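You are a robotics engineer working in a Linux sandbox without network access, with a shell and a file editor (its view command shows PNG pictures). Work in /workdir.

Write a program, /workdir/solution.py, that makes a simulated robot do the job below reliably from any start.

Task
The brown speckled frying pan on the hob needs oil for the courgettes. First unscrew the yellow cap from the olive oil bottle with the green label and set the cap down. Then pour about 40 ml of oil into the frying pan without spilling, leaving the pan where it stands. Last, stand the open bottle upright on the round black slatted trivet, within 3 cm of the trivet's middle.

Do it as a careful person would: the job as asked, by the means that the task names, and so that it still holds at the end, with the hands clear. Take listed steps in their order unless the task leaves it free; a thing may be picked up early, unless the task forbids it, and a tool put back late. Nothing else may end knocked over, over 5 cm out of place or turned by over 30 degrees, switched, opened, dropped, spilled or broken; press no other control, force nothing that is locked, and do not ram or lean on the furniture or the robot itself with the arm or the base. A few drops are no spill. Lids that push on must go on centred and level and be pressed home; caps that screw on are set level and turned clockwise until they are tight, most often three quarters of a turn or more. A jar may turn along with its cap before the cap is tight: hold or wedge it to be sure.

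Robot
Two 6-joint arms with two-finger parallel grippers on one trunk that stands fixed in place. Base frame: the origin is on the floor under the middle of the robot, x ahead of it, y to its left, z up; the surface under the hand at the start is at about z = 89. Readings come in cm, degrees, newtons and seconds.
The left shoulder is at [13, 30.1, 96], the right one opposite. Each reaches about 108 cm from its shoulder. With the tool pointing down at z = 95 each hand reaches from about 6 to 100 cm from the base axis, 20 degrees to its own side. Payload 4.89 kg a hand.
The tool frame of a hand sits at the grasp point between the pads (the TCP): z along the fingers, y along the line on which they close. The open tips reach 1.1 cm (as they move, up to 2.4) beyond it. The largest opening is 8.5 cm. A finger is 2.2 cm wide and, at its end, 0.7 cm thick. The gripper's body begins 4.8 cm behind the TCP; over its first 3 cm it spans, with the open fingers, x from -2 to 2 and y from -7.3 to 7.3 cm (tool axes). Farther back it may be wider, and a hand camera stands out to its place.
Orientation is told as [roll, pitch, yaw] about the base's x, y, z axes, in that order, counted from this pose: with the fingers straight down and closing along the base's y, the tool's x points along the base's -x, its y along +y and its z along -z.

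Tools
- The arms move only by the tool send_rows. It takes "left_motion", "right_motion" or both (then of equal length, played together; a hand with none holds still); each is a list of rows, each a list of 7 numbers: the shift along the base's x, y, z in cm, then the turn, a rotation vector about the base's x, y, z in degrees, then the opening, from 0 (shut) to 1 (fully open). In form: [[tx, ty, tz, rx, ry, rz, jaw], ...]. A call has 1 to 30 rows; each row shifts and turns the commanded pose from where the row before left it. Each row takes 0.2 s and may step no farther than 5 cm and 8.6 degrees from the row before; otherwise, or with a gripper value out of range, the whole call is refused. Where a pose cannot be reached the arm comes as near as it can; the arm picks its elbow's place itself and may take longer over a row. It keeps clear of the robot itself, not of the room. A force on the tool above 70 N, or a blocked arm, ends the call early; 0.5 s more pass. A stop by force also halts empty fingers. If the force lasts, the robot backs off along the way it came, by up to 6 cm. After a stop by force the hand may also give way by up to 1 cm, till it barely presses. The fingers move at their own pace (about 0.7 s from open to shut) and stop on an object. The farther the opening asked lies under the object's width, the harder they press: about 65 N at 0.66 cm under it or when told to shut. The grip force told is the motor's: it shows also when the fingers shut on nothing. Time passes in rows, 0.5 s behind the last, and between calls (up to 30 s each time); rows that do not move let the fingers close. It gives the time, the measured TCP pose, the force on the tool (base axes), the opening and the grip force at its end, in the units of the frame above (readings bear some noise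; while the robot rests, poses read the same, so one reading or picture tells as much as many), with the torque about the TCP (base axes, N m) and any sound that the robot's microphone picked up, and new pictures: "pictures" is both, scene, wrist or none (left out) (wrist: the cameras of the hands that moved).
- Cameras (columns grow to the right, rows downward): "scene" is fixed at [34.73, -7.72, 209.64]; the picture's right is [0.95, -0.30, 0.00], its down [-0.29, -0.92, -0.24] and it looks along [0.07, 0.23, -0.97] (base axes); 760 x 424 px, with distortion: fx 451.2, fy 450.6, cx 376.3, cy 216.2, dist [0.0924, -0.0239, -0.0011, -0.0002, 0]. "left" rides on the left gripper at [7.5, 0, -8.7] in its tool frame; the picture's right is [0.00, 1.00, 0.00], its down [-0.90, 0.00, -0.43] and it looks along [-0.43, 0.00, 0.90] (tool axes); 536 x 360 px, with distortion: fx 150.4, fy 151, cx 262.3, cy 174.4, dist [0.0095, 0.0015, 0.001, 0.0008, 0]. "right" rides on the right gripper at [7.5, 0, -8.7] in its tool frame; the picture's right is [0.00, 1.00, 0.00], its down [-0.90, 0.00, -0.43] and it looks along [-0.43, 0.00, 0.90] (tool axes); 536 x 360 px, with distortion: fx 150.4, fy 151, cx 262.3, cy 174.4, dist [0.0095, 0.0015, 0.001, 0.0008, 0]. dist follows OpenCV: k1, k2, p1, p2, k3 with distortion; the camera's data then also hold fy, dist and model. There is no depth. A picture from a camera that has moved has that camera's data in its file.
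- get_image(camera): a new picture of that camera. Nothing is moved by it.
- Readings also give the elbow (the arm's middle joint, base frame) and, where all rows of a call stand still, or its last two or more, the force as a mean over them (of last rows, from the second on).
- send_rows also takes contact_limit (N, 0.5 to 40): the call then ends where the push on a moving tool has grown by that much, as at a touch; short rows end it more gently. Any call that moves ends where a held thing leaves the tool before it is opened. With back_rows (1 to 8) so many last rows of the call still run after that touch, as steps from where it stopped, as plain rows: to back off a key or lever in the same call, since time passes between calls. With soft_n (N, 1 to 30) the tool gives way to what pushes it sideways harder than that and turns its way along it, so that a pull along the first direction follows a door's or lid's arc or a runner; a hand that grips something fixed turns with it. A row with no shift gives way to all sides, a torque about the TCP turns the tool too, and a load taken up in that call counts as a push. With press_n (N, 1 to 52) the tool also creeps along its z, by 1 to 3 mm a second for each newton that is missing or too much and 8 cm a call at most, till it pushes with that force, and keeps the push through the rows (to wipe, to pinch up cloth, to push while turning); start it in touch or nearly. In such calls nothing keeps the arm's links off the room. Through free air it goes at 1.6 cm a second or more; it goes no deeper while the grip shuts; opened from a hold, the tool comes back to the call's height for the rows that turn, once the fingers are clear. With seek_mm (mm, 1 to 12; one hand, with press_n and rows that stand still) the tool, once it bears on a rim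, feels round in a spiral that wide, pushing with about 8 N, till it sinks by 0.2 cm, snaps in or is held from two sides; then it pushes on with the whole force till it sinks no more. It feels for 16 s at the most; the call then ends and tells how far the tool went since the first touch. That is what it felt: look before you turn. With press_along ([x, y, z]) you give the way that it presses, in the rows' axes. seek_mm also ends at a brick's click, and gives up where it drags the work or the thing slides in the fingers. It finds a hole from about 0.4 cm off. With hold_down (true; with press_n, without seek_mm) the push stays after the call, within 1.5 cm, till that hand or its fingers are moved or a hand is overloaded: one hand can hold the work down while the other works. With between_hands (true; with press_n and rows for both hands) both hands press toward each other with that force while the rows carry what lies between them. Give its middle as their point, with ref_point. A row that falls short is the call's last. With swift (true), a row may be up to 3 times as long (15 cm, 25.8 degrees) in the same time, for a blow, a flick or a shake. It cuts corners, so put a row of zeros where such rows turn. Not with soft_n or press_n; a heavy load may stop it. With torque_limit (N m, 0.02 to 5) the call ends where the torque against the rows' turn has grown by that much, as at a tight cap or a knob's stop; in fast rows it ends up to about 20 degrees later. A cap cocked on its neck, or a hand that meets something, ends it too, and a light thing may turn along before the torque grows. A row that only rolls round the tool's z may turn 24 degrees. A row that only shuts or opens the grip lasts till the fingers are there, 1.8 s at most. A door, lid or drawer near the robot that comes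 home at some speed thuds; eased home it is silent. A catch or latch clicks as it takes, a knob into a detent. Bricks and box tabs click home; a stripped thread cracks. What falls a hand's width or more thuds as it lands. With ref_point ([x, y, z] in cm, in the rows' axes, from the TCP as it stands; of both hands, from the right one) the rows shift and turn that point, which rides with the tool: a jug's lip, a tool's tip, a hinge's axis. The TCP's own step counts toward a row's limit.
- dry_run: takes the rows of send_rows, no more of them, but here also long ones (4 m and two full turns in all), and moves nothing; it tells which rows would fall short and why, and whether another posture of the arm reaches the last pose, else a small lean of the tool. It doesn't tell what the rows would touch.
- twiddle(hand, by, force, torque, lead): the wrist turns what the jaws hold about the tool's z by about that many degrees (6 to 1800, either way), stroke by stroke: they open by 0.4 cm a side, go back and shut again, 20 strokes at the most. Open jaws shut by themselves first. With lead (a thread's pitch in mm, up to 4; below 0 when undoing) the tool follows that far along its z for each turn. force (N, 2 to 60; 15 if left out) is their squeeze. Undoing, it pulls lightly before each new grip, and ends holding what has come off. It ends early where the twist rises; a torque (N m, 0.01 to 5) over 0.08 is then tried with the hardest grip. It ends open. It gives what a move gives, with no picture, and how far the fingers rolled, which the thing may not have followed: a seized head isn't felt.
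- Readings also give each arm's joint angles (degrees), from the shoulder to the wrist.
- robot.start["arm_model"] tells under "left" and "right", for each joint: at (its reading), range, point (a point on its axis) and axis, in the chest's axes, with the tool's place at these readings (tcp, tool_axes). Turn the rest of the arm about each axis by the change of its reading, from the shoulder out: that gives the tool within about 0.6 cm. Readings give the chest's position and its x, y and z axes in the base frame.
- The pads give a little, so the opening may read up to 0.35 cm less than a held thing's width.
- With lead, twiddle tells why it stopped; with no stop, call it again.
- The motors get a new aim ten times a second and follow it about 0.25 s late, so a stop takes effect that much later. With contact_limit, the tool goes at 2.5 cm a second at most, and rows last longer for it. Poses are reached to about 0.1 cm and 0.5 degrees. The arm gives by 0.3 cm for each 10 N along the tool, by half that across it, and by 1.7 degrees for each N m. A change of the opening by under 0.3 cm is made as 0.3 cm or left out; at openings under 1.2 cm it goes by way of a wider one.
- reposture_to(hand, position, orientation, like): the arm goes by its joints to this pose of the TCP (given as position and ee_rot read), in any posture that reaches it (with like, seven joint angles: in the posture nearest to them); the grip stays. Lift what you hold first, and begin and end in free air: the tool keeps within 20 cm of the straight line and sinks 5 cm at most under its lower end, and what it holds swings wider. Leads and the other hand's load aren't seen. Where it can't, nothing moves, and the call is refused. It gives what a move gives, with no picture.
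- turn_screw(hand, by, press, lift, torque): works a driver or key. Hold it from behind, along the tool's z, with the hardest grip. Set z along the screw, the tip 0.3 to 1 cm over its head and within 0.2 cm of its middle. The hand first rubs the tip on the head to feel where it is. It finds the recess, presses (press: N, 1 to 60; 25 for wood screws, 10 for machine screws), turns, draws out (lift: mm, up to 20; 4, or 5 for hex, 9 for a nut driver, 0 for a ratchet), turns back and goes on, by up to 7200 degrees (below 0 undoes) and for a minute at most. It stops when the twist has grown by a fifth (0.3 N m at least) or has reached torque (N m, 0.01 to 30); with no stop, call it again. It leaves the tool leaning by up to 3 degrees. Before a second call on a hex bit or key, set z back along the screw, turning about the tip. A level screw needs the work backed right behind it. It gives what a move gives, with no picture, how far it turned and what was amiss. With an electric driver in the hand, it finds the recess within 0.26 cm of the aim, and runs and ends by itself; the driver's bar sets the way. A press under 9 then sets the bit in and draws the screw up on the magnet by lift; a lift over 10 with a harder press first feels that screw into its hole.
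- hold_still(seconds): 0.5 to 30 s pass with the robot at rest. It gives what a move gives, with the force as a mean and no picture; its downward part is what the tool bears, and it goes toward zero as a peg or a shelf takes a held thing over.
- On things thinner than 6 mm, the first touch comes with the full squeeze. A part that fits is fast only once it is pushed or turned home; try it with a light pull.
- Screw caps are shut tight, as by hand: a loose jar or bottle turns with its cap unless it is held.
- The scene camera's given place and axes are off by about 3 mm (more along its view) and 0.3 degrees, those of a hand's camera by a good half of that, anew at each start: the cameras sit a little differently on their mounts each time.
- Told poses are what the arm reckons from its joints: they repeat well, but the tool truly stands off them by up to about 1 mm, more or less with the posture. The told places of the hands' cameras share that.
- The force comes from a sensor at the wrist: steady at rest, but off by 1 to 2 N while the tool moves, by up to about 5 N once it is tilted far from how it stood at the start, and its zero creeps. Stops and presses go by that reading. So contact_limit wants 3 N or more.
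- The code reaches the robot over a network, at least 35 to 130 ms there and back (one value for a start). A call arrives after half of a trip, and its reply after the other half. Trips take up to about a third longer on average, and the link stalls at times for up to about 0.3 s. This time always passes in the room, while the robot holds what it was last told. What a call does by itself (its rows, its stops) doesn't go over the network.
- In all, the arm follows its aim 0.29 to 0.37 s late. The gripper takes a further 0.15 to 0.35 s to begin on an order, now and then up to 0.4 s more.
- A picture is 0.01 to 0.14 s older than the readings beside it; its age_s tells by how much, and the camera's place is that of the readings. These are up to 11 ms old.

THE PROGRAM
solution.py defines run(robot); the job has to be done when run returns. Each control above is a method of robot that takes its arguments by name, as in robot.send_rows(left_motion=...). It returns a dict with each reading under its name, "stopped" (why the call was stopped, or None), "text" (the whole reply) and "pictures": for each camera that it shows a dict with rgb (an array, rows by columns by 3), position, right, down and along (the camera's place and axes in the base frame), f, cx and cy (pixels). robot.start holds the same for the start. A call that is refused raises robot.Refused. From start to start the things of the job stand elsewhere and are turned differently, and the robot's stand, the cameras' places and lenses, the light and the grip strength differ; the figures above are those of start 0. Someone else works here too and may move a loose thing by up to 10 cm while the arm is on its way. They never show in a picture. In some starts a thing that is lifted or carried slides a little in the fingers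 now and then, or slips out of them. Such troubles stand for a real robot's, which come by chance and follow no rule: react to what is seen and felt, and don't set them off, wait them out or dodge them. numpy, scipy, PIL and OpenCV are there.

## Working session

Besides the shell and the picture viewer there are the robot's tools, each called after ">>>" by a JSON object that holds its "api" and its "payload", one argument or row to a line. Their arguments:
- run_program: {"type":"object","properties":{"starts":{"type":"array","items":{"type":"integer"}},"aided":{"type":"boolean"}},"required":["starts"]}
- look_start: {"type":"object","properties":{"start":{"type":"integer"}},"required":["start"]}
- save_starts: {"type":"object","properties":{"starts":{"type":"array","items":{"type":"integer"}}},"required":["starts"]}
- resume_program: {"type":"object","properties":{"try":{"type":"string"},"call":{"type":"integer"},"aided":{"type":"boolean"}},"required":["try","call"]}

Start 0 reads:
clock: 0.0
left_position: [35.1, 43.67, 127.89]
left_ee_rot: [0.0, 0.0, 0.0]
left_contact_force: [0.0, 0.0, 0.0]
left_wrist_torque: [0.0, 0.0, 0.0]
left_gripper_width: 8.53
left_finger_force: 0.2
left_joint angles: [-30.7, -26.4, 0.0, 89.0, 62.6, 90.0, -30.7]
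left_elbow: [-9.9, 31.69, 134.1]
right_position: [38.41, -28.18, 127.86]
right_ee_rot: [0.0, 0.0, -0.2]
right_contact_force: [0.0, 0.0, 0.0]
right_wrist_torque: [0.0, 0.0, 0.0]
right_gripper_width: 8.53
right_finger_force: 0.1
right_joint angles: [0.7, -18.3, 0.0, 84.6, 66.3, 90.0, 0.8]
right_elbow: [-7.3, -41.52, 136.41]
chest position: [0.02, -0.0, 96.0]
chest axes: [[1.0, 0.0, 0.0], [0.0, 1.0, 0.0], [0.0, 0.0, 1.0]]
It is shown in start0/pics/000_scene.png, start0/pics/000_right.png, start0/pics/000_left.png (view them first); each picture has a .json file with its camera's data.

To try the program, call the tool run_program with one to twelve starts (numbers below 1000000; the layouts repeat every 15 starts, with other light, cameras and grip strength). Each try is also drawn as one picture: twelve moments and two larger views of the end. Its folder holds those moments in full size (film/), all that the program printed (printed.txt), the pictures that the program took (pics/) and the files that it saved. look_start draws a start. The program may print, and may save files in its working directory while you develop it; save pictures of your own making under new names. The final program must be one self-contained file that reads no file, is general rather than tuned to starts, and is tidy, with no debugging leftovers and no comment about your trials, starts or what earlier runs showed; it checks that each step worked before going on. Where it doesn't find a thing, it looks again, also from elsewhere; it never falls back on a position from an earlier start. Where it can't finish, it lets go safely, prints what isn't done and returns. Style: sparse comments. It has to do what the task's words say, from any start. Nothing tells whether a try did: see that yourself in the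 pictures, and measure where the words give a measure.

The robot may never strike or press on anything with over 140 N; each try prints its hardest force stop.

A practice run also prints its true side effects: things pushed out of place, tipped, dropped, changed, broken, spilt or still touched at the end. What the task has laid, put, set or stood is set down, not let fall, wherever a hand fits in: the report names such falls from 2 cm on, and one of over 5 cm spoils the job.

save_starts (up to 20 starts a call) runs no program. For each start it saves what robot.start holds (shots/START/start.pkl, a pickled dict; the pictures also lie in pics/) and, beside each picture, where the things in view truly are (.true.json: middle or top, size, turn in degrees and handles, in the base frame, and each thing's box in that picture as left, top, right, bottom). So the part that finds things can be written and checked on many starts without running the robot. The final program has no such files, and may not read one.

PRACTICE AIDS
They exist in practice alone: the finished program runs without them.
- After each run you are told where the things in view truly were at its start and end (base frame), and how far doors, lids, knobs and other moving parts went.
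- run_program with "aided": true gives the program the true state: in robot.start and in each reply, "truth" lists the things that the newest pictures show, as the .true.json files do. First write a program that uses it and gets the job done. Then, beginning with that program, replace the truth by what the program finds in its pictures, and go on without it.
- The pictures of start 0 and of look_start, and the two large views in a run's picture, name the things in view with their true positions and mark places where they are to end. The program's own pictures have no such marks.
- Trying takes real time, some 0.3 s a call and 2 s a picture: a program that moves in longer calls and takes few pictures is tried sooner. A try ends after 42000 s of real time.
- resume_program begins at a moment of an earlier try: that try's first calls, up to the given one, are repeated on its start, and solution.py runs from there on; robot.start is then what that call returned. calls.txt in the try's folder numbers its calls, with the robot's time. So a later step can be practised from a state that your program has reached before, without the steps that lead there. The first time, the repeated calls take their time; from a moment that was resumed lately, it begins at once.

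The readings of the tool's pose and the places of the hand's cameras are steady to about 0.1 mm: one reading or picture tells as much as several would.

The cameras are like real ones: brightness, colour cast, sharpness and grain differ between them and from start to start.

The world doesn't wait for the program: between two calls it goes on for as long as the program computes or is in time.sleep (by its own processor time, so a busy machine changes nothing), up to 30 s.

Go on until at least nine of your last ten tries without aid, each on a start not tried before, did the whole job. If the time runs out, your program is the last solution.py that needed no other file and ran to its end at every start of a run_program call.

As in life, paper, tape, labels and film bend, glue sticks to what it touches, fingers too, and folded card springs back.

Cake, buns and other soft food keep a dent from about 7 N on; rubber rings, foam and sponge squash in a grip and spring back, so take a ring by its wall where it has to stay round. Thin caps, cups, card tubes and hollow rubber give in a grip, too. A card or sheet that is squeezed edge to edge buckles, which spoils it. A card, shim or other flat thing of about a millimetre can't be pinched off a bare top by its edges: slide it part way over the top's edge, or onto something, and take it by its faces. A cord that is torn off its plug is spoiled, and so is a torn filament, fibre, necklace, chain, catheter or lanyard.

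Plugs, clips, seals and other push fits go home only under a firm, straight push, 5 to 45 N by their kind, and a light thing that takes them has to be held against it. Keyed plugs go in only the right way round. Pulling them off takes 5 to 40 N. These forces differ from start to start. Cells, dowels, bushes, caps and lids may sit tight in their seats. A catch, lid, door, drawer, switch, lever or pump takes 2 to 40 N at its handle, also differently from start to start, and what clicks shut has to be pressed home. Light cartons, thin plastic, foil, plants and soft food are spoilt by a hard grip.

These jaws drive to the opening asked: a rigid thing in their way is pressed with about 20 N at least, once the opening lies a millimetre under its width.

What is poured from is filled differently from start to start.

```bash
cd /workdir; ls -laR . | head -50; cat start0/pics/*.json; nproc; free -g; python3 -V
```

```text
.:
total 16
drwxr-xr-x  4 agent agent 4096 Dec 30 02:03 .
drwxr-xr-x 22 root  root  4096 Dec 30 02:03 ..
drwxr-xr-x  2 agent agent 4096 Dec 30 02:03 pics
drwxr-xr-x  3 agent agent 4096 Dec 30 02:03 start0

./pics:
total 8
drwxr-xr-x 2 agent agent 4096 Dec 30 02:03 .
drwxr-xr-x 4 agent agent 4096 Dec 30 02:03 ..

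./start0:
total 12
drwxr-xr-x 3 agent agent 4096 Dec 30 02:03 .
drwxr-xr-x 4 agent agent 4096 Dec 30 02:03 ..
drwxr-xr-x 2 agent agent 4096 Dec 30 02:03 pics

./start0/pics:
total 1156
drwxr-xr-x 2 agent agent   4096 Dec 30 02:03 .
drwxr-xr-x 3 agent agent   4096 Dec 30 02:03 ..
-rw-r--r-- 1 agent agent    268 Jan  1  1970 000_left.json
-rw-r--r-- 1 agent agent 331100 Jan  1  1970 000_left.png
-rw-r--r-- 1 agent agent    270 Jan  1  1970 000_right.json
-rw-r--r-- 1 agent agent 303397 Jan  1  1970 000_right.png
-rw-r--r-- 1 agent agent    275 Jan  1  1970 000_scene.json
-rw-r--r-- 1 agent agent 521026 Jan  1  1970 000_scene.png
{"position": [27.72, 43.64, 136.64], "right": [0.001, 1.0, 0.0006], "down": [0.9031, -0.0012, 0.4294], "along": [0.4294, 0.0001, -0.9031], "f": 150.4, "cx": 262.3, "cy": 174.4, "fy": 151.0, "dist": [0.0095, 0.0015, 0.001, 0.0008, 0], "model": "radial", "age_s": 0.027}{"position": [30.96, -28.1, 136.61], "right": [0.0033, 1.0, 0.0009], "down": [0.9033, -0.0034, 0.4289], "along": [0.4289, -0.0006, -0.9033], "f": 150.4, "cx": 262.3, "cy": 174.4, "fy": 151.0, "dist": [0.0095, 0.0015, 0.001, 0.0008, 0], "model": "radial", "age_s": 0.014}{"position": [34.73, -7.72, 209.64], "right": [0.9537, -0.3008, 0.0], "down": [-0.2917, -0.9249, -0.244], "along": [0.0734, 0.2327, -0.9698], "f": 451.2, "cx": 376.3, "cy": 216.2, "fy": 450.6, "dist": [0.0924, -0.0239, -0.0011, -0.0002, 0], "model": "radial", "age_s": 0.078}2
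               total        used        free      shared  buff/cache   available
Mem:               3           0           3           0           0           3
Swap:              0           0           0
Python 3.13.15
```

View /workdir/start0/pics/000_scene.png

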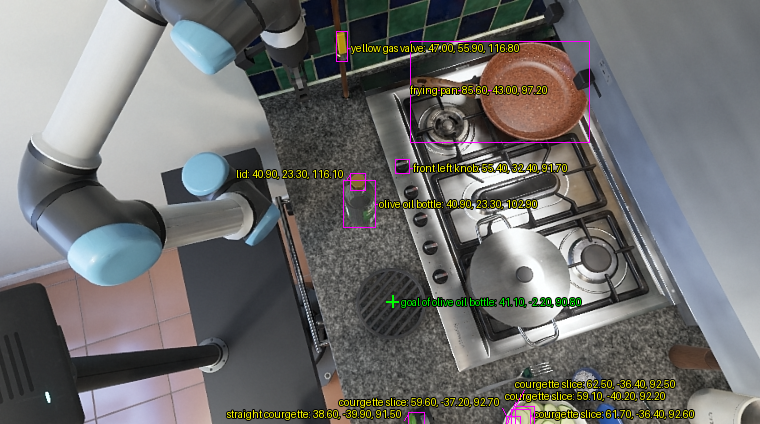

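View /workdir/start0/pics/000_right.png

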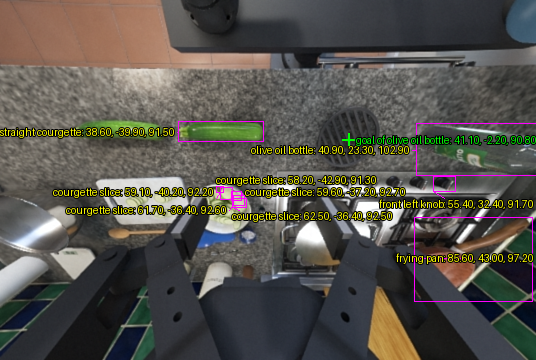

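View /workdir/start0/pics/000_left.png

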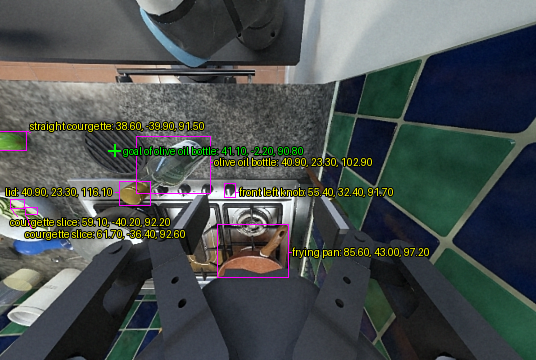

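>>> {"api": "save_starts", "payload": {
  "starts": [0,1,2,3,4,5,6,7,8,9,10,11,12,13,14,15,16,17,18,19]
}}

```text
shots/0: start.pkl, pics/000_scene.true.json, pics/000_right.true.json, pics/000_left.true.json
shots/1: start.pkl, pics/000_scene.true.json, pics/000_right.true.json, pics/000_left.true.json
shots/2: start.pkl, pics/000_scene.true.json, pics/000_right.true.json, pics/000_left.true.json
shots/3: start.pkl, pics/000_scene.true.json, pics/000_right.true.json, pics/000_left.true.json
shots/4: start.pkl, pics/000_scene.true.json, pics/000_right.true.json, pics/000_left.true.json
shots/5: start.pkl, pics/000_scene.true.json, pics/000_right.true.json, pics/000_left.true.json
shots/6: start.pkl, pics/000_scene.true.json, pics/000_right.true.json, pics/000_left.true.json
shots/7: start.pkl, pics/000_scene.true.json, pics/000_right.true.json, pics/000_left.true.json
shots/8: start.pkl, pics/000_scene.true.json, pics/000_right.true.json, pics/000_left.true.json
shots/9: start.pkl, pics/000_scene.true.json, pics/000_right.true.json, pics/000_left.true.json
shots/10: start.pkl, pics/000_scene.true.json, pics/000_right.true.json, pics/000_left.true.json
shots/11: start.pkl, pics/000_scene.true.json, pics/000_right.true.json, pics/000_left.true.json
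shots/12: start.pkl, pics/000_scene.true.json, pics/000_right.true.json, pics/000_left.true.json
shots/13: start.pkl, pics/000_scene.true.json, pics/000_right.true.json, pics/000_left.true.json
shots/14: start.pkl, pics/000_scene.true.json, pics/000_right.true.json, pics/000_left.true.json
shots/15: start.pkl, pics/000_scene.true.json, pics/000_right.true.json, pics/000_left.true.json
shots/16: start.pkl, pics/000_scene.true.json, pics/000_right.true.json, pics/000_left.true.json
shots/17: start.pkl, pics/000_scene.true.json, pics/000_right.true.json, pics/000_left.true.json
shots/18: start.pkl, pics/000_scene.true.json, pics/000_right.true.json, pics/000_left.true.json
shots/19: start.pkl, pics/000_scene.true.json, pics/000_right.true.json, pics/000_left.true.json
```

```bash
cd /workdir; ls shots/0 shots/0/pics; cat shots/0/pics/000_scene.true.json; echo; python3 -c "
import pickle,pprint
s=pickle.load(open('shots/0/start.pkl','rb'))
for k,v in s.items():
    if k=='pictures':
        for c,p in v.items(): print(c,{a:(b if a!='rgb' else b.shape) for a,b in p.items()})
    else: print(k,':',v)
"
```

```text
shots/0:
pics
start.pkl

shots/0/pics:
000_left.json
000_left.png
000_left.true.json
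000_right.json
000_right.png
000_right.true.json
000_scene.json
000_scene.png
000_scene.true.json
{"time_s": 0.0, "things": [{"name": "olive oil bottle", "centre": [40.9, 23.3, 102.9], "size": [7.6, 7.6, 27.8], "yaw": 61.0, "tilt": 0, "foot_top_z": [89.0, 116.8], "box": [343, 180, 375, 227]}, {"name": "frying pan", "centre": [85.6, 43.0, 97.2], "size": [47.3, 28.3, 7.4], "yaw": 159.0, "tilt": 0, "foot_top_z": [93.5, 100.9], "handles": [[72.4, 48.0, 99.1]], "box": [410, 41, 589, 142]}, {"name": "trivet", "top": [41.1, -2.2, 90.8], "size": [12.2, 12.2], "yaw": -149.0}, {"name": "yellow gas valve", "centre": [47.0, 55.9, 116.8], "handles": [[47.0, 55.8, 118.5]], "moves": "turns", "axis": [0.0, -1.0, 0.0], "pivot": [47.0, 55.9, 112.0], "now": 0.0, "shut_open": [0.0, 90.0], "box": [336, 31, 347, 61]}, {"name": "lid", "centre": [40.9, 23.3, 116.1], "size": [3.3, 3.3, 2.0], "yaw": 61.0, "tilt": 0, "foot_top_z": [115.1, 117.1], "box": [350, 173, 365, 190]}, {"name": "straight courgette", "centre": [38.6, -39.9, 91.5], "size": [23.7, 5.2, 5.3], "yaw": -90.0, "tilt": 15, "foot_top_z": [88.2, 94.8], "box": [408, 412, 424, 433]}, {"name": "courgette slice", "centre": [59.6, -37.2, 92.7], "size": [3.5, 3.1, 0.2], "yaw": -118.0, "tilt": 29, "foot_top_z": [91.6, 93.9], "box": [506, 416, 520, 434]}, {"name": "front left knob", "centre": [55.4, 32.4, 91.7], "handles": [[55.4, 32.4, 92.5]], "moves": "turns", "axis": [0.0, 0.0, 1.0], "pivot": [55.4, 32.4, 90.4], "now": 0.0, "shut_open": [0.0, 170.0], "box": [395, 159, 409, 173]}, {"name": "courgette slice", "centre": [59.1, -40.2, 92.2], "size": [4.9, 4.7, 0.3], "yaw": -133.0, "tilt": 14, "foot_top_z": [91.3, 93.1], "box": [505, 429, 525, 435]}, {"name": "courgette slice", "centre": [61.7, -36.4, 92.6], "size": [4.1, 3.9, 0.3], "yaw": -128.0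, "tilt": 17, "foot_top_z": [91.7, 93.6], "box": [511, 409, 530, 429]}, {"name": "courgette slice", "centre": [62.5, -36.4, 92.5], "size": [4.9, 4.3, 0.3], "yaw": -128.0, "tilt": 17, "foot_top_z": [91.5, 93.5], "box": [515, 406, 534, 429]}, {"name": "courgette slice", "centre": [58.2, -42.9, 91.3], "size": [3.2, 3.1, 0.3], "yaw": -73.0, "tilt": 7, "foot_top_z": [90.9, 91.6]}]}
stopped : None
text : clock: 0.0
left_position: [35.1, 43.67, 127.89]
left_ee_rot: [0.0, 0.0, 0.0]
left_contact_force: [0.0, 0.0, 0.0]
left_wrist_torque: [0.0, 0.0, 0.0]
left_gripper_width: 8.53
left_finger_force: 0.2
left_joint angles: [-30.7, -26.4, 0.0, 89.0, 62.6, 90.0, -30.7]
left_elbow: [-9.9, 31.69, 134.1]
right_position: [38.41, -28.18, 127.86]
right_ee_rot: [0.0, 0.0, -0.2]
right_contact_force: [0.0, 0.0, 0.0]
right_wrist_torque: [0.0, 0.0, 0.0]
right_gripper_width: 8.53
right_finger_force: 0.1
right_joint angles: [0.7, -18.3, 0.0, 84.6, 66.3, 90.0, 0.8]
right_elbow: [-7.3, -41.52, 136.41]
chest position: [0.02, -0.0, 96.0]
chest axes: [[1.0, 0.0, 0.0], [0.0, 1.0, 0.0], [0.0, 0.0, 1.0]]
clock : 0.0
left_position : [35.1, 43.67, 127.89]
left_ee_rot : [0.0, 0.0, 0.0]
left_contact_force : [0.0, 0.0, 0.0]
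left_wrist_torque : [0.0, 0.0, 0.0]
left_gripper_width : 8.53
left_finger_force : 0.2
left_joint angles : [-30.7, -26.4, 0.0, 89.0, 62.6, 90.0, -30.7]
left_elbow : [-9.9, 31.69, 134.1]
right_position : [38.41, -28.18, 127.86]
right_ee_rot : [0.0, 0.0, -0.2]
right_contact_force : [0.0, 0.0, 0.0]
right_wrist_torque : [0.0, 0.0, 0.0]
right_gripper_width : 8.53
right_finger_force : 0.1
right_joint angles : [0.7, -18.3, 0.0, 84.6, 66.3, 90.0, 0.8]
right_elbow : [-7.3, -41.52, 136.41]
chest position : [0.02, -0.0, 96.0]
chest axes : [[1.0, 0.0, 0.0], [0.0, 1.0, 0.0], [0.0, 0.0, 1.0]]
scene {'position': array([ 34.73,  -7.72, 209.64]), 'right': array([ 0.9537, -0.3008,  0.    ]), 'down': array([-0.2917, -0.9249, -0.244 ]), 'along': array([ 0.0734,  0.2327, -0.9698]), 'f': 451.2, 'cx': 376.3, 'cy': 216.2, 'fy': 450.6, 'dist': array([ 0.0924, -0.0239, -0.0011, -0.0002,  0.    ]), 'model': 'radial', 'age_s': 0.078, 'rgb': (424, 760, 3)}
right {'position': array([ 30.96, -28.1 , 136.61]), 'right': array([3.3e-03, 1.0e+00, 9.0e-04]), 'down': array([ 0.9033, -0.0034,  0.4289]), 'along': array([ 4.289e-01, -6.000e-04, -9.033e-01]), 'f': 150.4, 'cx': 262.3, 'cy': 174.4, 'fy': 151.0, 'dist': array([0.0095, 0.0015, 0.001 , 0.0008, 0.    ]), 'model': 'radial', 'age_s': 0.014, 'rgb': (360, 536, 3)}
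left {'position': array([ 27.72,  43.64, 136.64]), 'right': array([1.e-03, 1.e+00, 6.e-04]), 'down': array([ 0.9031, -0.0012,  0.4294]), 'along': array([ 4.294e-01,  1.000e-04, -9.031e-01]), 'f': 150.4, 'cx': 262.3, 'cy': 174.4, 'fy': 151.0, 'dist': array([0.0095, 0.0015, 0.001 , 0.0008, 0.    ]), 'model': 'radial', 'age_s': 0.027, 'rgb': (360, 536, 3)}
arm_model : {'left': {'at': [-30.68, -26.43, 0.0, 89.01, 62.58, 90.0, -30.67], 'range': [[-170.0, 170.0], [-95.0, 112.0], [0.0, 0.0], [2.0, 164.0], [-66.0, 273.0], [-170.0, 170.0], [-175.0, 175.0]], 'point': [[6.0, 42.0, 0.0], [13.04, 30.13, 0.0], [13.04, 30.13, 0.0], [-9.91, 31.75, 38.06], [20.02, 49.5, 56.11], [26.5, 38.58, 56.11], [35.1, 43.68, 46.11]], 'axis': [[0.0, 0.0, -1.0], [-0.5102, 0.8601, 0.0], [0.0, 0.0, 0.0], [-0.5102, 0.8601, 0.0], [0.5102, -0.8601, 0.0], [0.8601, 0.5102, 0.0], [0.0, 0.0, 1.0]], 'slides': [False, False, False, False, False, False, False], 'tcp': [35.1, 43.68, 31.91], 'tool_axes': [[-1.0, 0.0, 0.0], [0.0, 1.0, 0.0], [0.0, 0.0, -1.0]]}, 'right': {'at': [0.68, -18.28, 0.0, 84.65, 66.35, 89.95, 0.84], 'range': [[-170.0, 170.0], [-95.0, 112.0], [0.0, 0.0], [2.0, 164.0], [-66.0, 273.0], [-170.0, 170.0], [-175.0, 175.0]], 'point': [[6.0, -42.0, 0.0], [5.84, -28.2, 0.0], [5.84, -28.2, 0.0], [-7.34, -41.46, 40.35], [28.57, -41.03, 56.07], [28.42, -28.33, 56.07], [38.42, -28.2, 46.07]], 'axis': [[0.0, 0.0, 1.0], [-0.0119, 0.9999, 0.0], [0.0, 0.0, 0.0], [-0.0119, 0.9999, 0.0], [0.0119, -0.9999, 0.0], [-0.9999, -0.0119, 0.0003], [-0.0003, 0.0008, -1.0]], 'slides': [False, False, False, False, False, False, False], 'tcp': [38.41, -28.19, 31.86], 'tool_axes': [[-1.0, 0.0027, 0.0003], [0.0027, 1.0, 0.0008], [-0.0003, 0.0008, -1.0]]}}
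```

```bash
cd /workdir; python3 -c "
import pickle,json,numpy as np
for i in range(20):
    s=pickle.load(open(f'shots/{i}/start.pkl','rb'))
    T={}
    for c in ['scene','left','right']:
        for t in json.load(open(f'shots/{i}/pics/000_{c}.true.json'))['things']:
            T.setdefault(t['name'],t)
    print(i,'L',s['left_position'],s['left_ee_rot'],'R',s['right_position'],s['right_ee_rot'],'chest',s['chest position'], 'cam',s['pictures']['scene']['position'],s['pictures']['scene']['rgb'].shape,s['pictures']['scene']['f'],s['pictures']['left']['rgb'].shape,s['pictures']['left']['f'])
    for n in T:
        if n in ['olive oil bottle','lid','frying pan','trivet','yellow gas valve','front left knob']:
            t=T.get(n); print('   ',n,{k:v for k,v in t.items() if k in('centre','top','size','yaw','foot_top_z','handles')})
    print('   ',[n for n in T if n not in ['olive oil bottle','lid','frying pan','trivet','yellow gas valve','front left knob']])
"
python3 -c "
from PIL import Image
for g in range(3):
  W=Image.new('RGB',(760*2,424*3))
  for k in range(6):
    i=g*6+k
    im=Image.open(f'/workdir/shots/{i}/pics/000_scene.png')
    W.paste(im,((k%2)*760,(k//2)*424))
  W.save(f'/tmp/m{g}.png')
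"
```

```text
0 L [35.1, 43.67, 127.89] [0.0, 0.0, 0.0] R [38.41, -28.18, 127.86] [0.0, 0.0, -0.2] chest [0.02, -0.0, 96.0] cam [ 34.73  -7.72 209.64] (424, 760, 3) 451.2 (360, 536, 3) 150.4
    olive oil bottle {'centre': [40.9, 23.3, 102.9], 'size': [7.6, 7.6, 27.8], 'yaw': 61.0, 'foot_top_z': [89.0, 116.8]}
    frying pan {'centre': [85.6, 43.0, 97.2], 'size': [47.3, 28.3, 7.4], 'yaw': 159.0, 'foot_top_z': [93.5, 100.9], 'handles': [[72.4, 48.0, 99.1]]}
    trivet {'top': [41.1, -2.2, 90.8], 'size': [12.2, 12.2], 'yaw': -149.0}
    yellow gas valve {'centre': [47.0, 55.9, 116.8], 'handles': [[47.0, 55.8, 118.5]]}
    lid {'centre': [40.9, 23.3, 116.1], 'size': [3.3, 3.3, 2.0], 'yaw': 61.0, 'foot_top_z': [115.1, 117.1]}
    front left knob {'centre': [55.4, 32.4, 91.7], 'handles': [[55.4, 32.4, 92.5]]}
    ['straight courgette', 'courgette slice']
1 L [29.1, 37.47, 133.44] [0.0, -0.1, 0.0] R [38.79, 0.33, 127.91] [0.0, 0.0, 0.0] chest [-0.01, 0.01, 95.98] cam [ -0.84   3.17 151.37] (424, 760, 3) 269.3 (360, 536, 3) 150.4
    olive oil bottle {'centre': [43.8, 30.2, 102.9], 'size': [7.6, 7.6, 27.8], 'yaw': -122.0, 'foot_top_z': [89.0, 116.8]}
    frying pan {'centre': [95.6, 43.0, 97.2], 'size': [47.3, 28.3, 7.4], 'yaw': 159.0, 'foot_top_z': [93.5, 100.9], 'handles': [[82.4, 48.0, 99.1]]}
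    trivet {'top': [50.7, -0.1, 90.8], 'size': [12.2, 12.2], 'yaw': -24.0}
    lid {'centre': [43.8, 30.2, 116.1], 'size': [3.3, 3.3, 2.0], 'yaw': -122.0, 'foot_top_z': [115.1, 117.1]}
    yellow gas valve {'centre': [57.0, 55.8, 116.8], 'handles': [[57.0, 55.8, 118.5]]}
    ['front right knob']
2 L [31.87, 35.14, 133.91] [0.0, -0.1, 0.0] R [51.3, -28.26, 122.95] [0.0, 0.0, 0.0] chest [0.0, 0.02, 95.99] cam [ 97.99 -93.67 198.76] (424, 760, 3) 563.2 (360, 536, 3) 150.4
    olive oil bottle {'centre': [42.2, 25.8, 102.9], 'size': [7.6, 7.6, 27.8], 'yaw': -12.0, 'foot_top_z': [89.0, 116.8]}
    frying pan {'centre': [85.6, 43.0, 97.2], 'size': [47.3, 28.3, 7.4], 'yaw': 159.0, 'foot_top_z': [93.5, 100.9], 'handles': [[72.4, 48.0, 99.1]]}
    trivet {'top': [39.4, -12.4, 90.8], 'size': [12.2, 12.2], 'yaw': -169.0}
    lid {'centre': [42.2, 25.8, 116.1], 'size': [3.3, 3.3, 2.0], 'yaw': -12.0, 'foot_top_z': [115.1, 117.1]}
    yellow gas valve {'centre': [47.0, 55.9, 116.8], 'handles': [[47.0, 55.8, 118.5]]}
    ['courgette slice', 'straight courgette']
3 L [29.37, 37.29, 136.18] [0.1, -0.1, 0.0] R [51.23, -28.13, 122.96] [0.1, 0.0, 0.0] chest [0.01, 0.01, 95.99] cam [ 26.61  24.87 212.34] (424, 760, 3) 385.7 (360, 536, 3) 150.4
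    olive oil bottle {'centre': [37.4, 38.2, 102.9], 'size': [7.6, 7.6, 27.8], 'yaw': 85.0, 'foot_top_z': [89.0, 116.8]}
    frying pan {'centre': [90.6, 43.0, 97.2], 'size': [47.3, 28.3, 7.4], 'yaw': 159.0, 'foot_top_z': [93.5, 100.9], 'handles': [[77.4, 48.0, 99.1]]}
    trivet {'top': [42.1, -5.7, 90.8], 'size': [12.2, 12.2], 'yaw': -130.0}
    lid {'centre': [37.4, 38.2, 116.1], 'size': [3.3, 3.3, 2.0], 'yaw': 85.0, 'foot_top_z': [115.1, 117.1]}
    yellow gas valve {'centre': [52.0, 55.9, 116.8], 'handles': [[52.0, 55.9, 118.5]]}
    ['courgette slice', 'straight courgette']
4 L [37.93, 41.25, 127.91] [0.0, 0.0, 0.0] R [38.68, 3.04, 132.24] [0.0, 0.0, 0.0] chest [-0.0, -0.02, 96.02] cam [ 29.57  52.01 208.53] (424, 760, 3) 508.7 (360, 536, 3) 150.4
    olive oil bottle {'centre': [35.6, 49.0, 102.9], 'size': [7.6, 7.6, 27.8], 'yaw': 52.0, 'foot_top_z': [89.0, 116.8]}
    frying pan {'centre': [85.6, 48.0, 97.2], 'size': [47.3, 28.3, 7.4], 'yaw': 159.0, 'foot_top_z': [93.5, 100.9], 'handles': [[72.4, 53.0, 99.1]]}
    trivet {'top': [41.6, 17.4, 90.8], 'size': [12.2, 12.2], 'yaw': -175.0}
    lid {'centre': [35.6, 49.0, 116.1], 'size': [3.3, 3.3, 2.0], 'yaw': 52.0, 'foot_top_z': [115.1, 117.1]}
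    yellow gas valve {'centre': [47.0, 60.8, 116.8], 'handles': [[47.0, 60.8, 118.5]]}
    front left knob {'centre': [55.4, 37.4, 91.7], 'handles': [[55.4, 37.4, 92.5]]}
    ['back left knob', 'front right knob', 'steel lid', 'middle knob']
5 L [36.21, 30.75, 130.31] [0.0, 0.0, 0.0] R [38.33, -28.29, 130.29] [-0.2, -0.1, 0.0] chest [0.02, 0.01, 96.0] cam [ 33.34   6.24 215.46] (424, 760, 3) 351.9 (360, 536, 3) 150.4
    olive oil bottle {'centre': [35.8, 18.0, 102.9], 'size': [7.6, 7.6, 27.8], 'yaw': -147.0, 'foot_top_z': [89.0, 116.8]}
    frying pan {'centre': [90.6, 43.0, 97.2], 'size': [47.3, 28.3, 7.4], 'yaw': 159.0, 'foot_top_z': [93.5, 100.9], 'handles': [[77.4, 48.0, 99.1]]}
    trivet {'top': [38.3, -4.6, 90.8], 'size': [12.2, 12.2], 'yaw': -70.0}
    lid {'centre': [35.8, 18.0, 116.1], 'size': [3.3, 3.3, 2.0], 'yaw': -147.0, 'foot_top_z': [115.1, 117.1]}
    yellow gas valve {'centre': [52.0, 55.9, 116.8], 'handles': [[52.0, 55.9, 118.5]]}
    ['straight courgette']
6 L [34.4, 32.55, 134.91] [-0.1, 0.0, 0.0] R [38.56, -4.52, 127.79] [-0.1, 0.0, 0.0] chest [-0.01, 0.02, 96.0] cam [ 45.56  40.76 218.5 ] (424, 760, 3) 563.2 (360, 536, 3) 150.4
    olive oil bottle {'centre': [51.0, 15.5, 102.9], 'size': [7.6, 7.6, 27.8], 'yaw': 24.0, 'foot_top_z': [89.0, 116.8]}
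    frying pan {'centre': [90.6, 43.0, 97.2], 'size': [47.3, 28.3, 7.4], 'yaw': 159.0, 'foot_top_z': [93.5, 100.9], 'handles': [[77.4, 48.0, 99.1]]}
    trivet {'top': [46.6, -4.5, 90.8], 'size': [12.2, 12.2], 'yaw': 20.0}
    lid {'centre': [51.0, 15.5, 116.1], 'size': [3.3, 3.3, 2.0], 'yaw': 24.0, 'foot_top_z': [115.1, 117.1]}
    yellow gas valve {'centre': [52.0, 55.8, 116.8], 'handles': [[52.0, 55.8, 118.5]]}
    ['front right knob', 'back right knob']
7 L [28.95, 37.52, 131.76] [0.1, 0.1, -0.1] R [38.57, 3.65, 127.9] [0.0, -0.1, 0.0] chest [-0.02, -0.0, 96.0] cam [ 57.93  11.85 226.88] (424, 760, 3) 503.7 (360, 536, 3) 150.4
    olive oil bottle {'centre': [39.6, 41.2, 102.9], 'size': [7.6, 7.6, 27.8], 'yaw': -156.0, 'foot_top_z': [89.0, 116.8]}
    frying pan {'centre': [90.6, 43.0, 97.2], 'size': [47.3, 28.3, 7.4], 'yaw': 159.0, 'foot_top_z': [93.5, 100.9], 'handles': [[77.4, 48.0, 99.1]]}
    trivet {'top': [38.3, -7.6, 90.8], 'size': [12.2, 12.2], 'yaw': -107.0}
    lid {'centre': [39.6, 41.2, 116.1], 'size': [3.3, 3.3, 2.0], 'yaw': -156.0, 'foot_top_z': [115.1, 117.1]}
    yellow gas valve {'centre': [52.0, 55.8, 116.8], 'handles': [[52.0, 55.8, 118.5]]}
    ['front right knob', 'back right knob', 'middle knob']
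8 L [32.11, 34.92, 135.4] [0.0, 0.0, 0.0] R [51.27, -28.19, 122.94] [0.0, 0.0, 0.0] chest [-0.01, 0.02, 96.0] cam [ 47.61  24.09 218.94] (424, 760, 3) 312.3 (360, 536, 3) 150.4
    olive oil bottle {'centre': [27.3, 23.8, 102.9], 'size': [7.6, 7.6, 27.8], 'yaw': 50.0, 'foot_top_z': [89.0, 116.8]}
    frying pan {'centre': [85.6, 48.0, 97.2], 'size': [47.3, 28.3, 7.4], 'yaw': 159.0, 'foot_top_z': [93.5, 100.9], 'handles': [[72.4, 53.0, 99.1]]}
    trivet {'top': [42.3, -2.0, 90.8], 'size': [12.2, 12.2], 'yaw': 169.0}
    lid {'centre': [27.3, 23.8, 116.1], 'size': [3.3, 3.3, 2.0], 'yaw': 50.0, 'foot_top_z': [115.1, 117.1]}
    ['courgette slice', 'straight courgette']
9 L [30.01, 36.77, 135.12] [0.0, 0.2, 0.0] R [38.82, 1.1, 133.51] [0.0, -0.1, 0.0] chest [0.0, -0.01, 96.0] cam [ 48.73  38.79 217.31] (424, 760, 3) 563.2 (360, 536, 3) 150.4
    olive oil bottle {'centre': [54.1, 40.8, 102.9], 'size': [7.6, 7.6, 27.8], 'yaw': 46.0, 'foot_top_z': [89.0, 116.8]}
    frying pan {'centre': [95.6, 43.0, 97.2], 'size': [47.3, 28.3, 7.4], 'yaw': 159.0, 'foot_top_z': [93.5, 100.9], 'handles': [[82.4, 48.0, 99.1]]}
    trivet {'top': [51.4, 2.3, 90.8], 'size': [12.2, 12.2], 'yaw': 141.0}
    lid {'centre': [54.1, 40.8, 116.1], 'size': [3.3, 3.3, 2.0], 'yaw': 46.0, 'foot_top_z': [115.1, 117.1]}
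    yellow gas valve {'centre': [57.0, 55.8, 116.8], 'handles': [[57.0, 55.8, 118.5]]}
    []
10 L [27.94, 38.34, 134.85] [0.0, 0.0, 0.0] R [38.75, 0.91, 127.88] [0.0, 0.0, 0.0] chest [0.01, 0.0, 96.0] cam [ 54.57  35.83 225.69] (424, 760, 3) 514.5 (360, 536, 3) 150.4
    olive oil bottle {'centre': [49.2, 34.7, 102.9], 'size': [7.6, 7.6, 27.8], 'yaw': 67.0, 'foot_top_z': [89.0, 116.8]}
    frying pan {'centre': [90.6, 48.0, 97.2], 'size': [47.3, 28.3, 7.4], 'yaw': 159.0, 'foot_top_z': [93.5, 100.9], 'handles': [[77.4, 53.0, 99.1]]}
    trivet {'top': [40.3, -2.2, 90.8], 'size': [12.2, 12.2], 'yaw': -98.0}
    lid {'centre': [49.2, 34.7, 116.1], 'size': [3.3, 3.3, 2.0], 'yaw': 67.0, 'foot_top_z': [115.1, 117.1]}
    ['front right knob', 'back right knob']
11 L [28.03, 38.22, 137.27] [0.0, 0.0, 0.0] R [51.29, -28.18, 122.95] [0.0, 0.0, 0.0] chest [0.02, -0.01, 95.99] cam [ -1.1    4.34 152.01] (424, 760, 3) 299.6 (360, 536, 3) 150.4
    olive oil bottle {'centre': [40.5, 34.5, 102.9], 'size': [7.6, 7.6, 27.8], 'yaw': -75.0, 'foot_top_z': [89.0, 116.8]}
    frying pan {'centre': [95.6, 43.0, 97.2], 'size': [47.3, 28.3, 7.4], 'yaw': 159.0, 'foot_top_z': [93.5, 100.9], 'handles': [[82.4, 48.0, 99.1]]}
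    trivet {'top': [52.6, -1.4, 90.8], 'size': [12.2, 12.2], 'yaw': -72.0}
    lid {'centre': [40.5, 34.5, 116.1], 'size': [3.3, 3.3, 2.0], 'yaw': -75.0, 'foot_top_z': [115.1, 117.1]}
    yellow gas valve {'centre': [57.0, 55.9, 116.8], 'handles': [[57.0, 55.9, 118.5]]}
    ['straight courgette', 'courgette slice']
12 L [33.59, 33.48, 133.42] [0.0, -0.1, 0.0] R [38.78, -0.42, 127.87] [0.0, 0.0, 0.0] chest [-0.0, -0.0, 95.98] cam [ 86.13 -66.41 175.19] (424, 760, 3) 442.2 (360, 536, 3) 150.4
    olive oil bottle {'centre': [43.9, 36.9, 102.9], 'size': [7.6, 7.6, 27.8], 'yaw': -5.0, 'foot_top_z': [89.0, 116.8]}
    frying pan {'centre': [90.6, 43.0, 97.2], 'size': [47.3, 28.3, 7.4], 'yaw': 159.0, 'foot_top_z': [93.5, 100.9], 'handles': [[77.4, 48.0, 99.1]]}
    trivet {'top': [47.8, -10.8, 90.8], 'size': [12.2, 12.2], 'yaw': 145.0}
    lid {'centre': [43.9, 36.9, 116.1], 'size': [3.3, 3.3, 2.0], 'yaw': -5.0, 'foot_top_z': [115.1, 117.1]}
    yellow gas valve {'centre': [52.0, 55.8, 116.8], 'handles': [[52.0, 55.8, 118.5]]}
    ['front right knob', 'back right knob']
13 L [32.4, 34.66, 132.91] [0.0, 0.0, 0.0] R [38.13, 6.98, 127.85] [0.0, 0.0, 0.1] chest [-0.0, 0.0, 96.0] cam [ -0.95   4.09 152.02] (424, 760, 3) 291.1 (360, 536, 3) 150.4
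    olive oil bottle {'centre': [47.9, 37.2, 102.9], 'size': [7.6, 7.6, 27.8], 'yaw': -104.0, 'foot_top_z': [89.0, 116.8]}
    frying pan {'centre': [95.6, 48.0, 97.2], 'size': [47.3, 28.3, 7.4], 'yaw': 159.0, 'foot_top_z': [93.5, 100.9], 'handles': [[82.4, 53.0, 99.1]]}
    trivet {'top': [52.2, 2.7, 90.8], 'size': [12.2, 12.2], 'yaw': -74.0}
    lid {'centre': [47.9, 37.2, 116.1], 'size': [3.3, 3.3, 2.0], 'yaw': -104.0, 'foot_top_z': [115.1, 117.1]}
    yellow gas valve {'centre': [57.0, 60.8, 116.8], 'handles': [[57.0, 60.8, 118.5]]}
    []
14 L [32.0, 35.05, 135.14] [0.0, 0.0, 0.0] R [51.25, -28.14, 122.9] [0.0, 0.1, 0.0] chest [0.0, 0.0, 96.01] cam [ -1.18   3.45 151.  ] (424, 760, 3) 319.3 (360, 536, 3) 150.4
    olive oil bottle {'centre': [26.9, 36.4, 102.9], 'size': [7.6, 7.6, 27.8], 'yaw': -130.0, 'foot_top_z': [89.0, 116.8]}
    frying pan {'centre': [85.6, 43.0, 97.2], 'size': [47.3, 28.3, 7.4], 'yaw': 159.0, 'foot_top_z': [93.5, 100.9], 'handles': [[72.4, 48.0, 99.1]]}
    trivet {'top': [34.3, -4.0, 90.8], 'size': [12.2, 12.2], 'yaw': 154.0}
    lid {'centre': [26.9, 36.4, 116.1], 'size': [3.3, 3.3, 2.0], 'yaw': -130.0, 'foot_top_z': [115.1, 117.1]}
    yellow gas valve {'centre': [47.0, 55.9, 116.8], 'handles': [[47.0, 55.8, 118.5]]}
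    ['courgette slice', 'straight courgette']
15 L [31.21, 35.7, 136.18] [0.1, 0.0, -0.1] R [51.23, -28.19, 122.97] [0.0, 0.0, 0.1] chest [0.01, -0.0, 95.99] cam [ 44.63  19.85 215.74] (424, 760, 3) 360.8 (360, 536, 3) 150.4
    olive oil bottle {'centre': [40.9, 23.3, 102.9], 'size': [7.6, 7.6, 27.8], 'yaw': 61.0, 'foot_top_z': [89.0, 116.8]}
    frying pan {'centre': [85.6, 43.0, 97.2], 'size': [47.3, 28.3, 7.4], 'yaw': 159.0, 'foot_top_z': [93.5, 100.9], 'handles': [[72.4, 48.0, 99.1]]}
    trivet {'top': [41.1, -2.2, 90.8], 'size': [12.2, 12.2], 'yaw': -149.0}
    lid {'centre': [40.9, 23.3, 116.1], 'size': [3.3, 3.3, 2.0], 'yaw': 61.0, 'foot_top_z': [115.1, 117.1]}
    yellow gas valve {'centre': [47.0, 55.9, 116.8], 'handles': [[47.0, 55.8, 118.5]]}
    ['courgette slice', 'straight courgette']
16 L [31.66, 35.34, 136.69] [-0.1, 0.0, 0.1] R [38.64, 3.46, 131.96] [0.0, 0.0, 0.0] chest [-0.02, -0.01, 96.0] cam [ -0.65   3.72 152.3 ] (424, 760, 3) 327.0 (360, 536, 3) 150.4
    olive oil bottle {'centre': [43.8, 30.2, 102.9], 'size': [7.6, 7.6, 27.8], 'yaw': -122.0, 'foot_top_z': [89.0, 116.8]}
    frying pan {'centre': [95.6, 43.0, 97.2], 'size': [47.3, 28.3, 7.4], 'yaw': 159.0, 'foot_top_z': [93.5, 100.9], 'handles': [[82.4, 48.0, 99.1]]}
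    trivet {'top': [50.7, -0.1, 90.8], 'size': [12.2, 12.2], 'yaw': -24.0}
    lid {'centre': [43.8, 30.2, 116.1], 'size': [3.3, 3.3, 2.0], 'yaw': -122.0, 'foot_top_z': [115.1, 117.1]}
    yellow gas valve {'centre': [57.0, 55.9, 116.8], 'handles': [[57.0, 55.9, 118.5]]}
    []
17 L [31.03, 35.9, 137.04] [0.1, -0.1, 0.1] R [51.26, -28.22, 122.97] [0.0, 0.0, 0.0] chest [0.0, -0.02, 96.0] cam [ 87.17 -73.06 169.34] (424, 760, 3) 489.7 (360, 536, 3) 150.4
    olive oil bottle {'centre': [42.2, 25.8, 102.9], 'size': [7.6, 7.6, 27.8], 'yaw': -12.0, 'foot_top_z': [89.0, 116.8]}
    frying pan {'centre': [85.6, 43.0, 97.2], 'size': [47.3, 28.3, 7.4], 'yaw': 159.0, 'foot_top_z': [93.5, 100.9], 'handles': [[72.4, 48.0, 99.1]]}
    trivet {'top': [39.4, -12.4, 90.8], 'size': [12.2, 12.2], 'yaw': -169.0}
    lid {'centre': [42.2, 25.8, 116.1], 'size': [3.3, 3.3, 2.0], 'yaw': -12.0, 'foot_top_z': [115.1, 117.1]}
    yellow gas valve {'centre': [47.0, 55.9, 116.8], 'handles': [[47.0, 55.8, 118.5]]}
    ['courgette slice', 'straight courgette']
18 L [26.82, 39.2, 135.2] [0.2, -0.1, 0.1] R [51.29, -28.18, 122.97] [0.0, 0.0, 0.0] chest [0.0, 0.01, 95.99] cam [ 39.81  14.91 216.98] (424, 760, 3) 311.6 (360, 536, 3) 150.4
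    olive oil bottle {'centre': [37.4, 38.2, 102.9], 'size': [7.6, 7.6, 27.8], 'yaw': 85.0, 'foot_top_z': [89.0, 116.8]}
    frying pan {'centre': [90.6, 43.0, 97.2], 'size': [47.3, 28.3, 7.4], 'yaw': 159.0, 'foot_top_z': [93.5, 100.9], 'handles': [[77.4, 48.0, 99.1]]}
    trivet {'top': [42.1, -5.7, 90.8], 'size': [12.2, 12.2], 'yaw': -130.0}
    lid {'centre': [37.4, 38.2, 116.1], 'size': [3.3, 3.3, 2.0], 'yaw': 85.0, 'foot_top_z': [115.1, 117.1]}
    yellow gas valve {'centre': [52.0, 55.9, 116.8], 'handles': [[52.0, 55.9, 118.5]]}
    ['courgette slice', 'straight courgette']
19 L [25.95, 39.71, 135.05] [0.0, 0.0, -0.1] R [38.3, 6.11, 127.9] [0.0, 0.0, 0.0] chest [-0.0, -0.01, 95.99] cam [ 43.44  37.07 214.  ] (424, 760, 3) 439.9 (360, 536, 3) 150.4
    olive oil bottle {'centre': [35.6, 49.0, 102.9], 'size': [7.6, 7.6, 27.8], 'yaw': 52.0, 'foot_top_z': [89.0, 116.8]}
    frying pan {'centre': [85.6, 48.0, 97.2], 'size': [47.3, 28.3, 7.4], 'yaw': 159.0, 'foot_top_z': [93.5, 100.9], 'handles': [[72.4, 53.0, 99.1]]}
    trivet {'top': [41.6, 17.4, 90.8], 'size': [12.2, 12.2], 'yaw': -175.0}
    lid {'centre': [35.6, 49.0, 116.1], 'size': [3.3, 3.3, 2.0], 'yaw': 52.0, 'foot_top_z': [115.1, 117.1]}
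    yellow gas valve {'centre': [47.0, 60.8, 116.8], 'handles': [[47.0, 60.8, 118.5]]}
    ['front right knob', 'back right knob', 'steel lid', 'middle knob']
```

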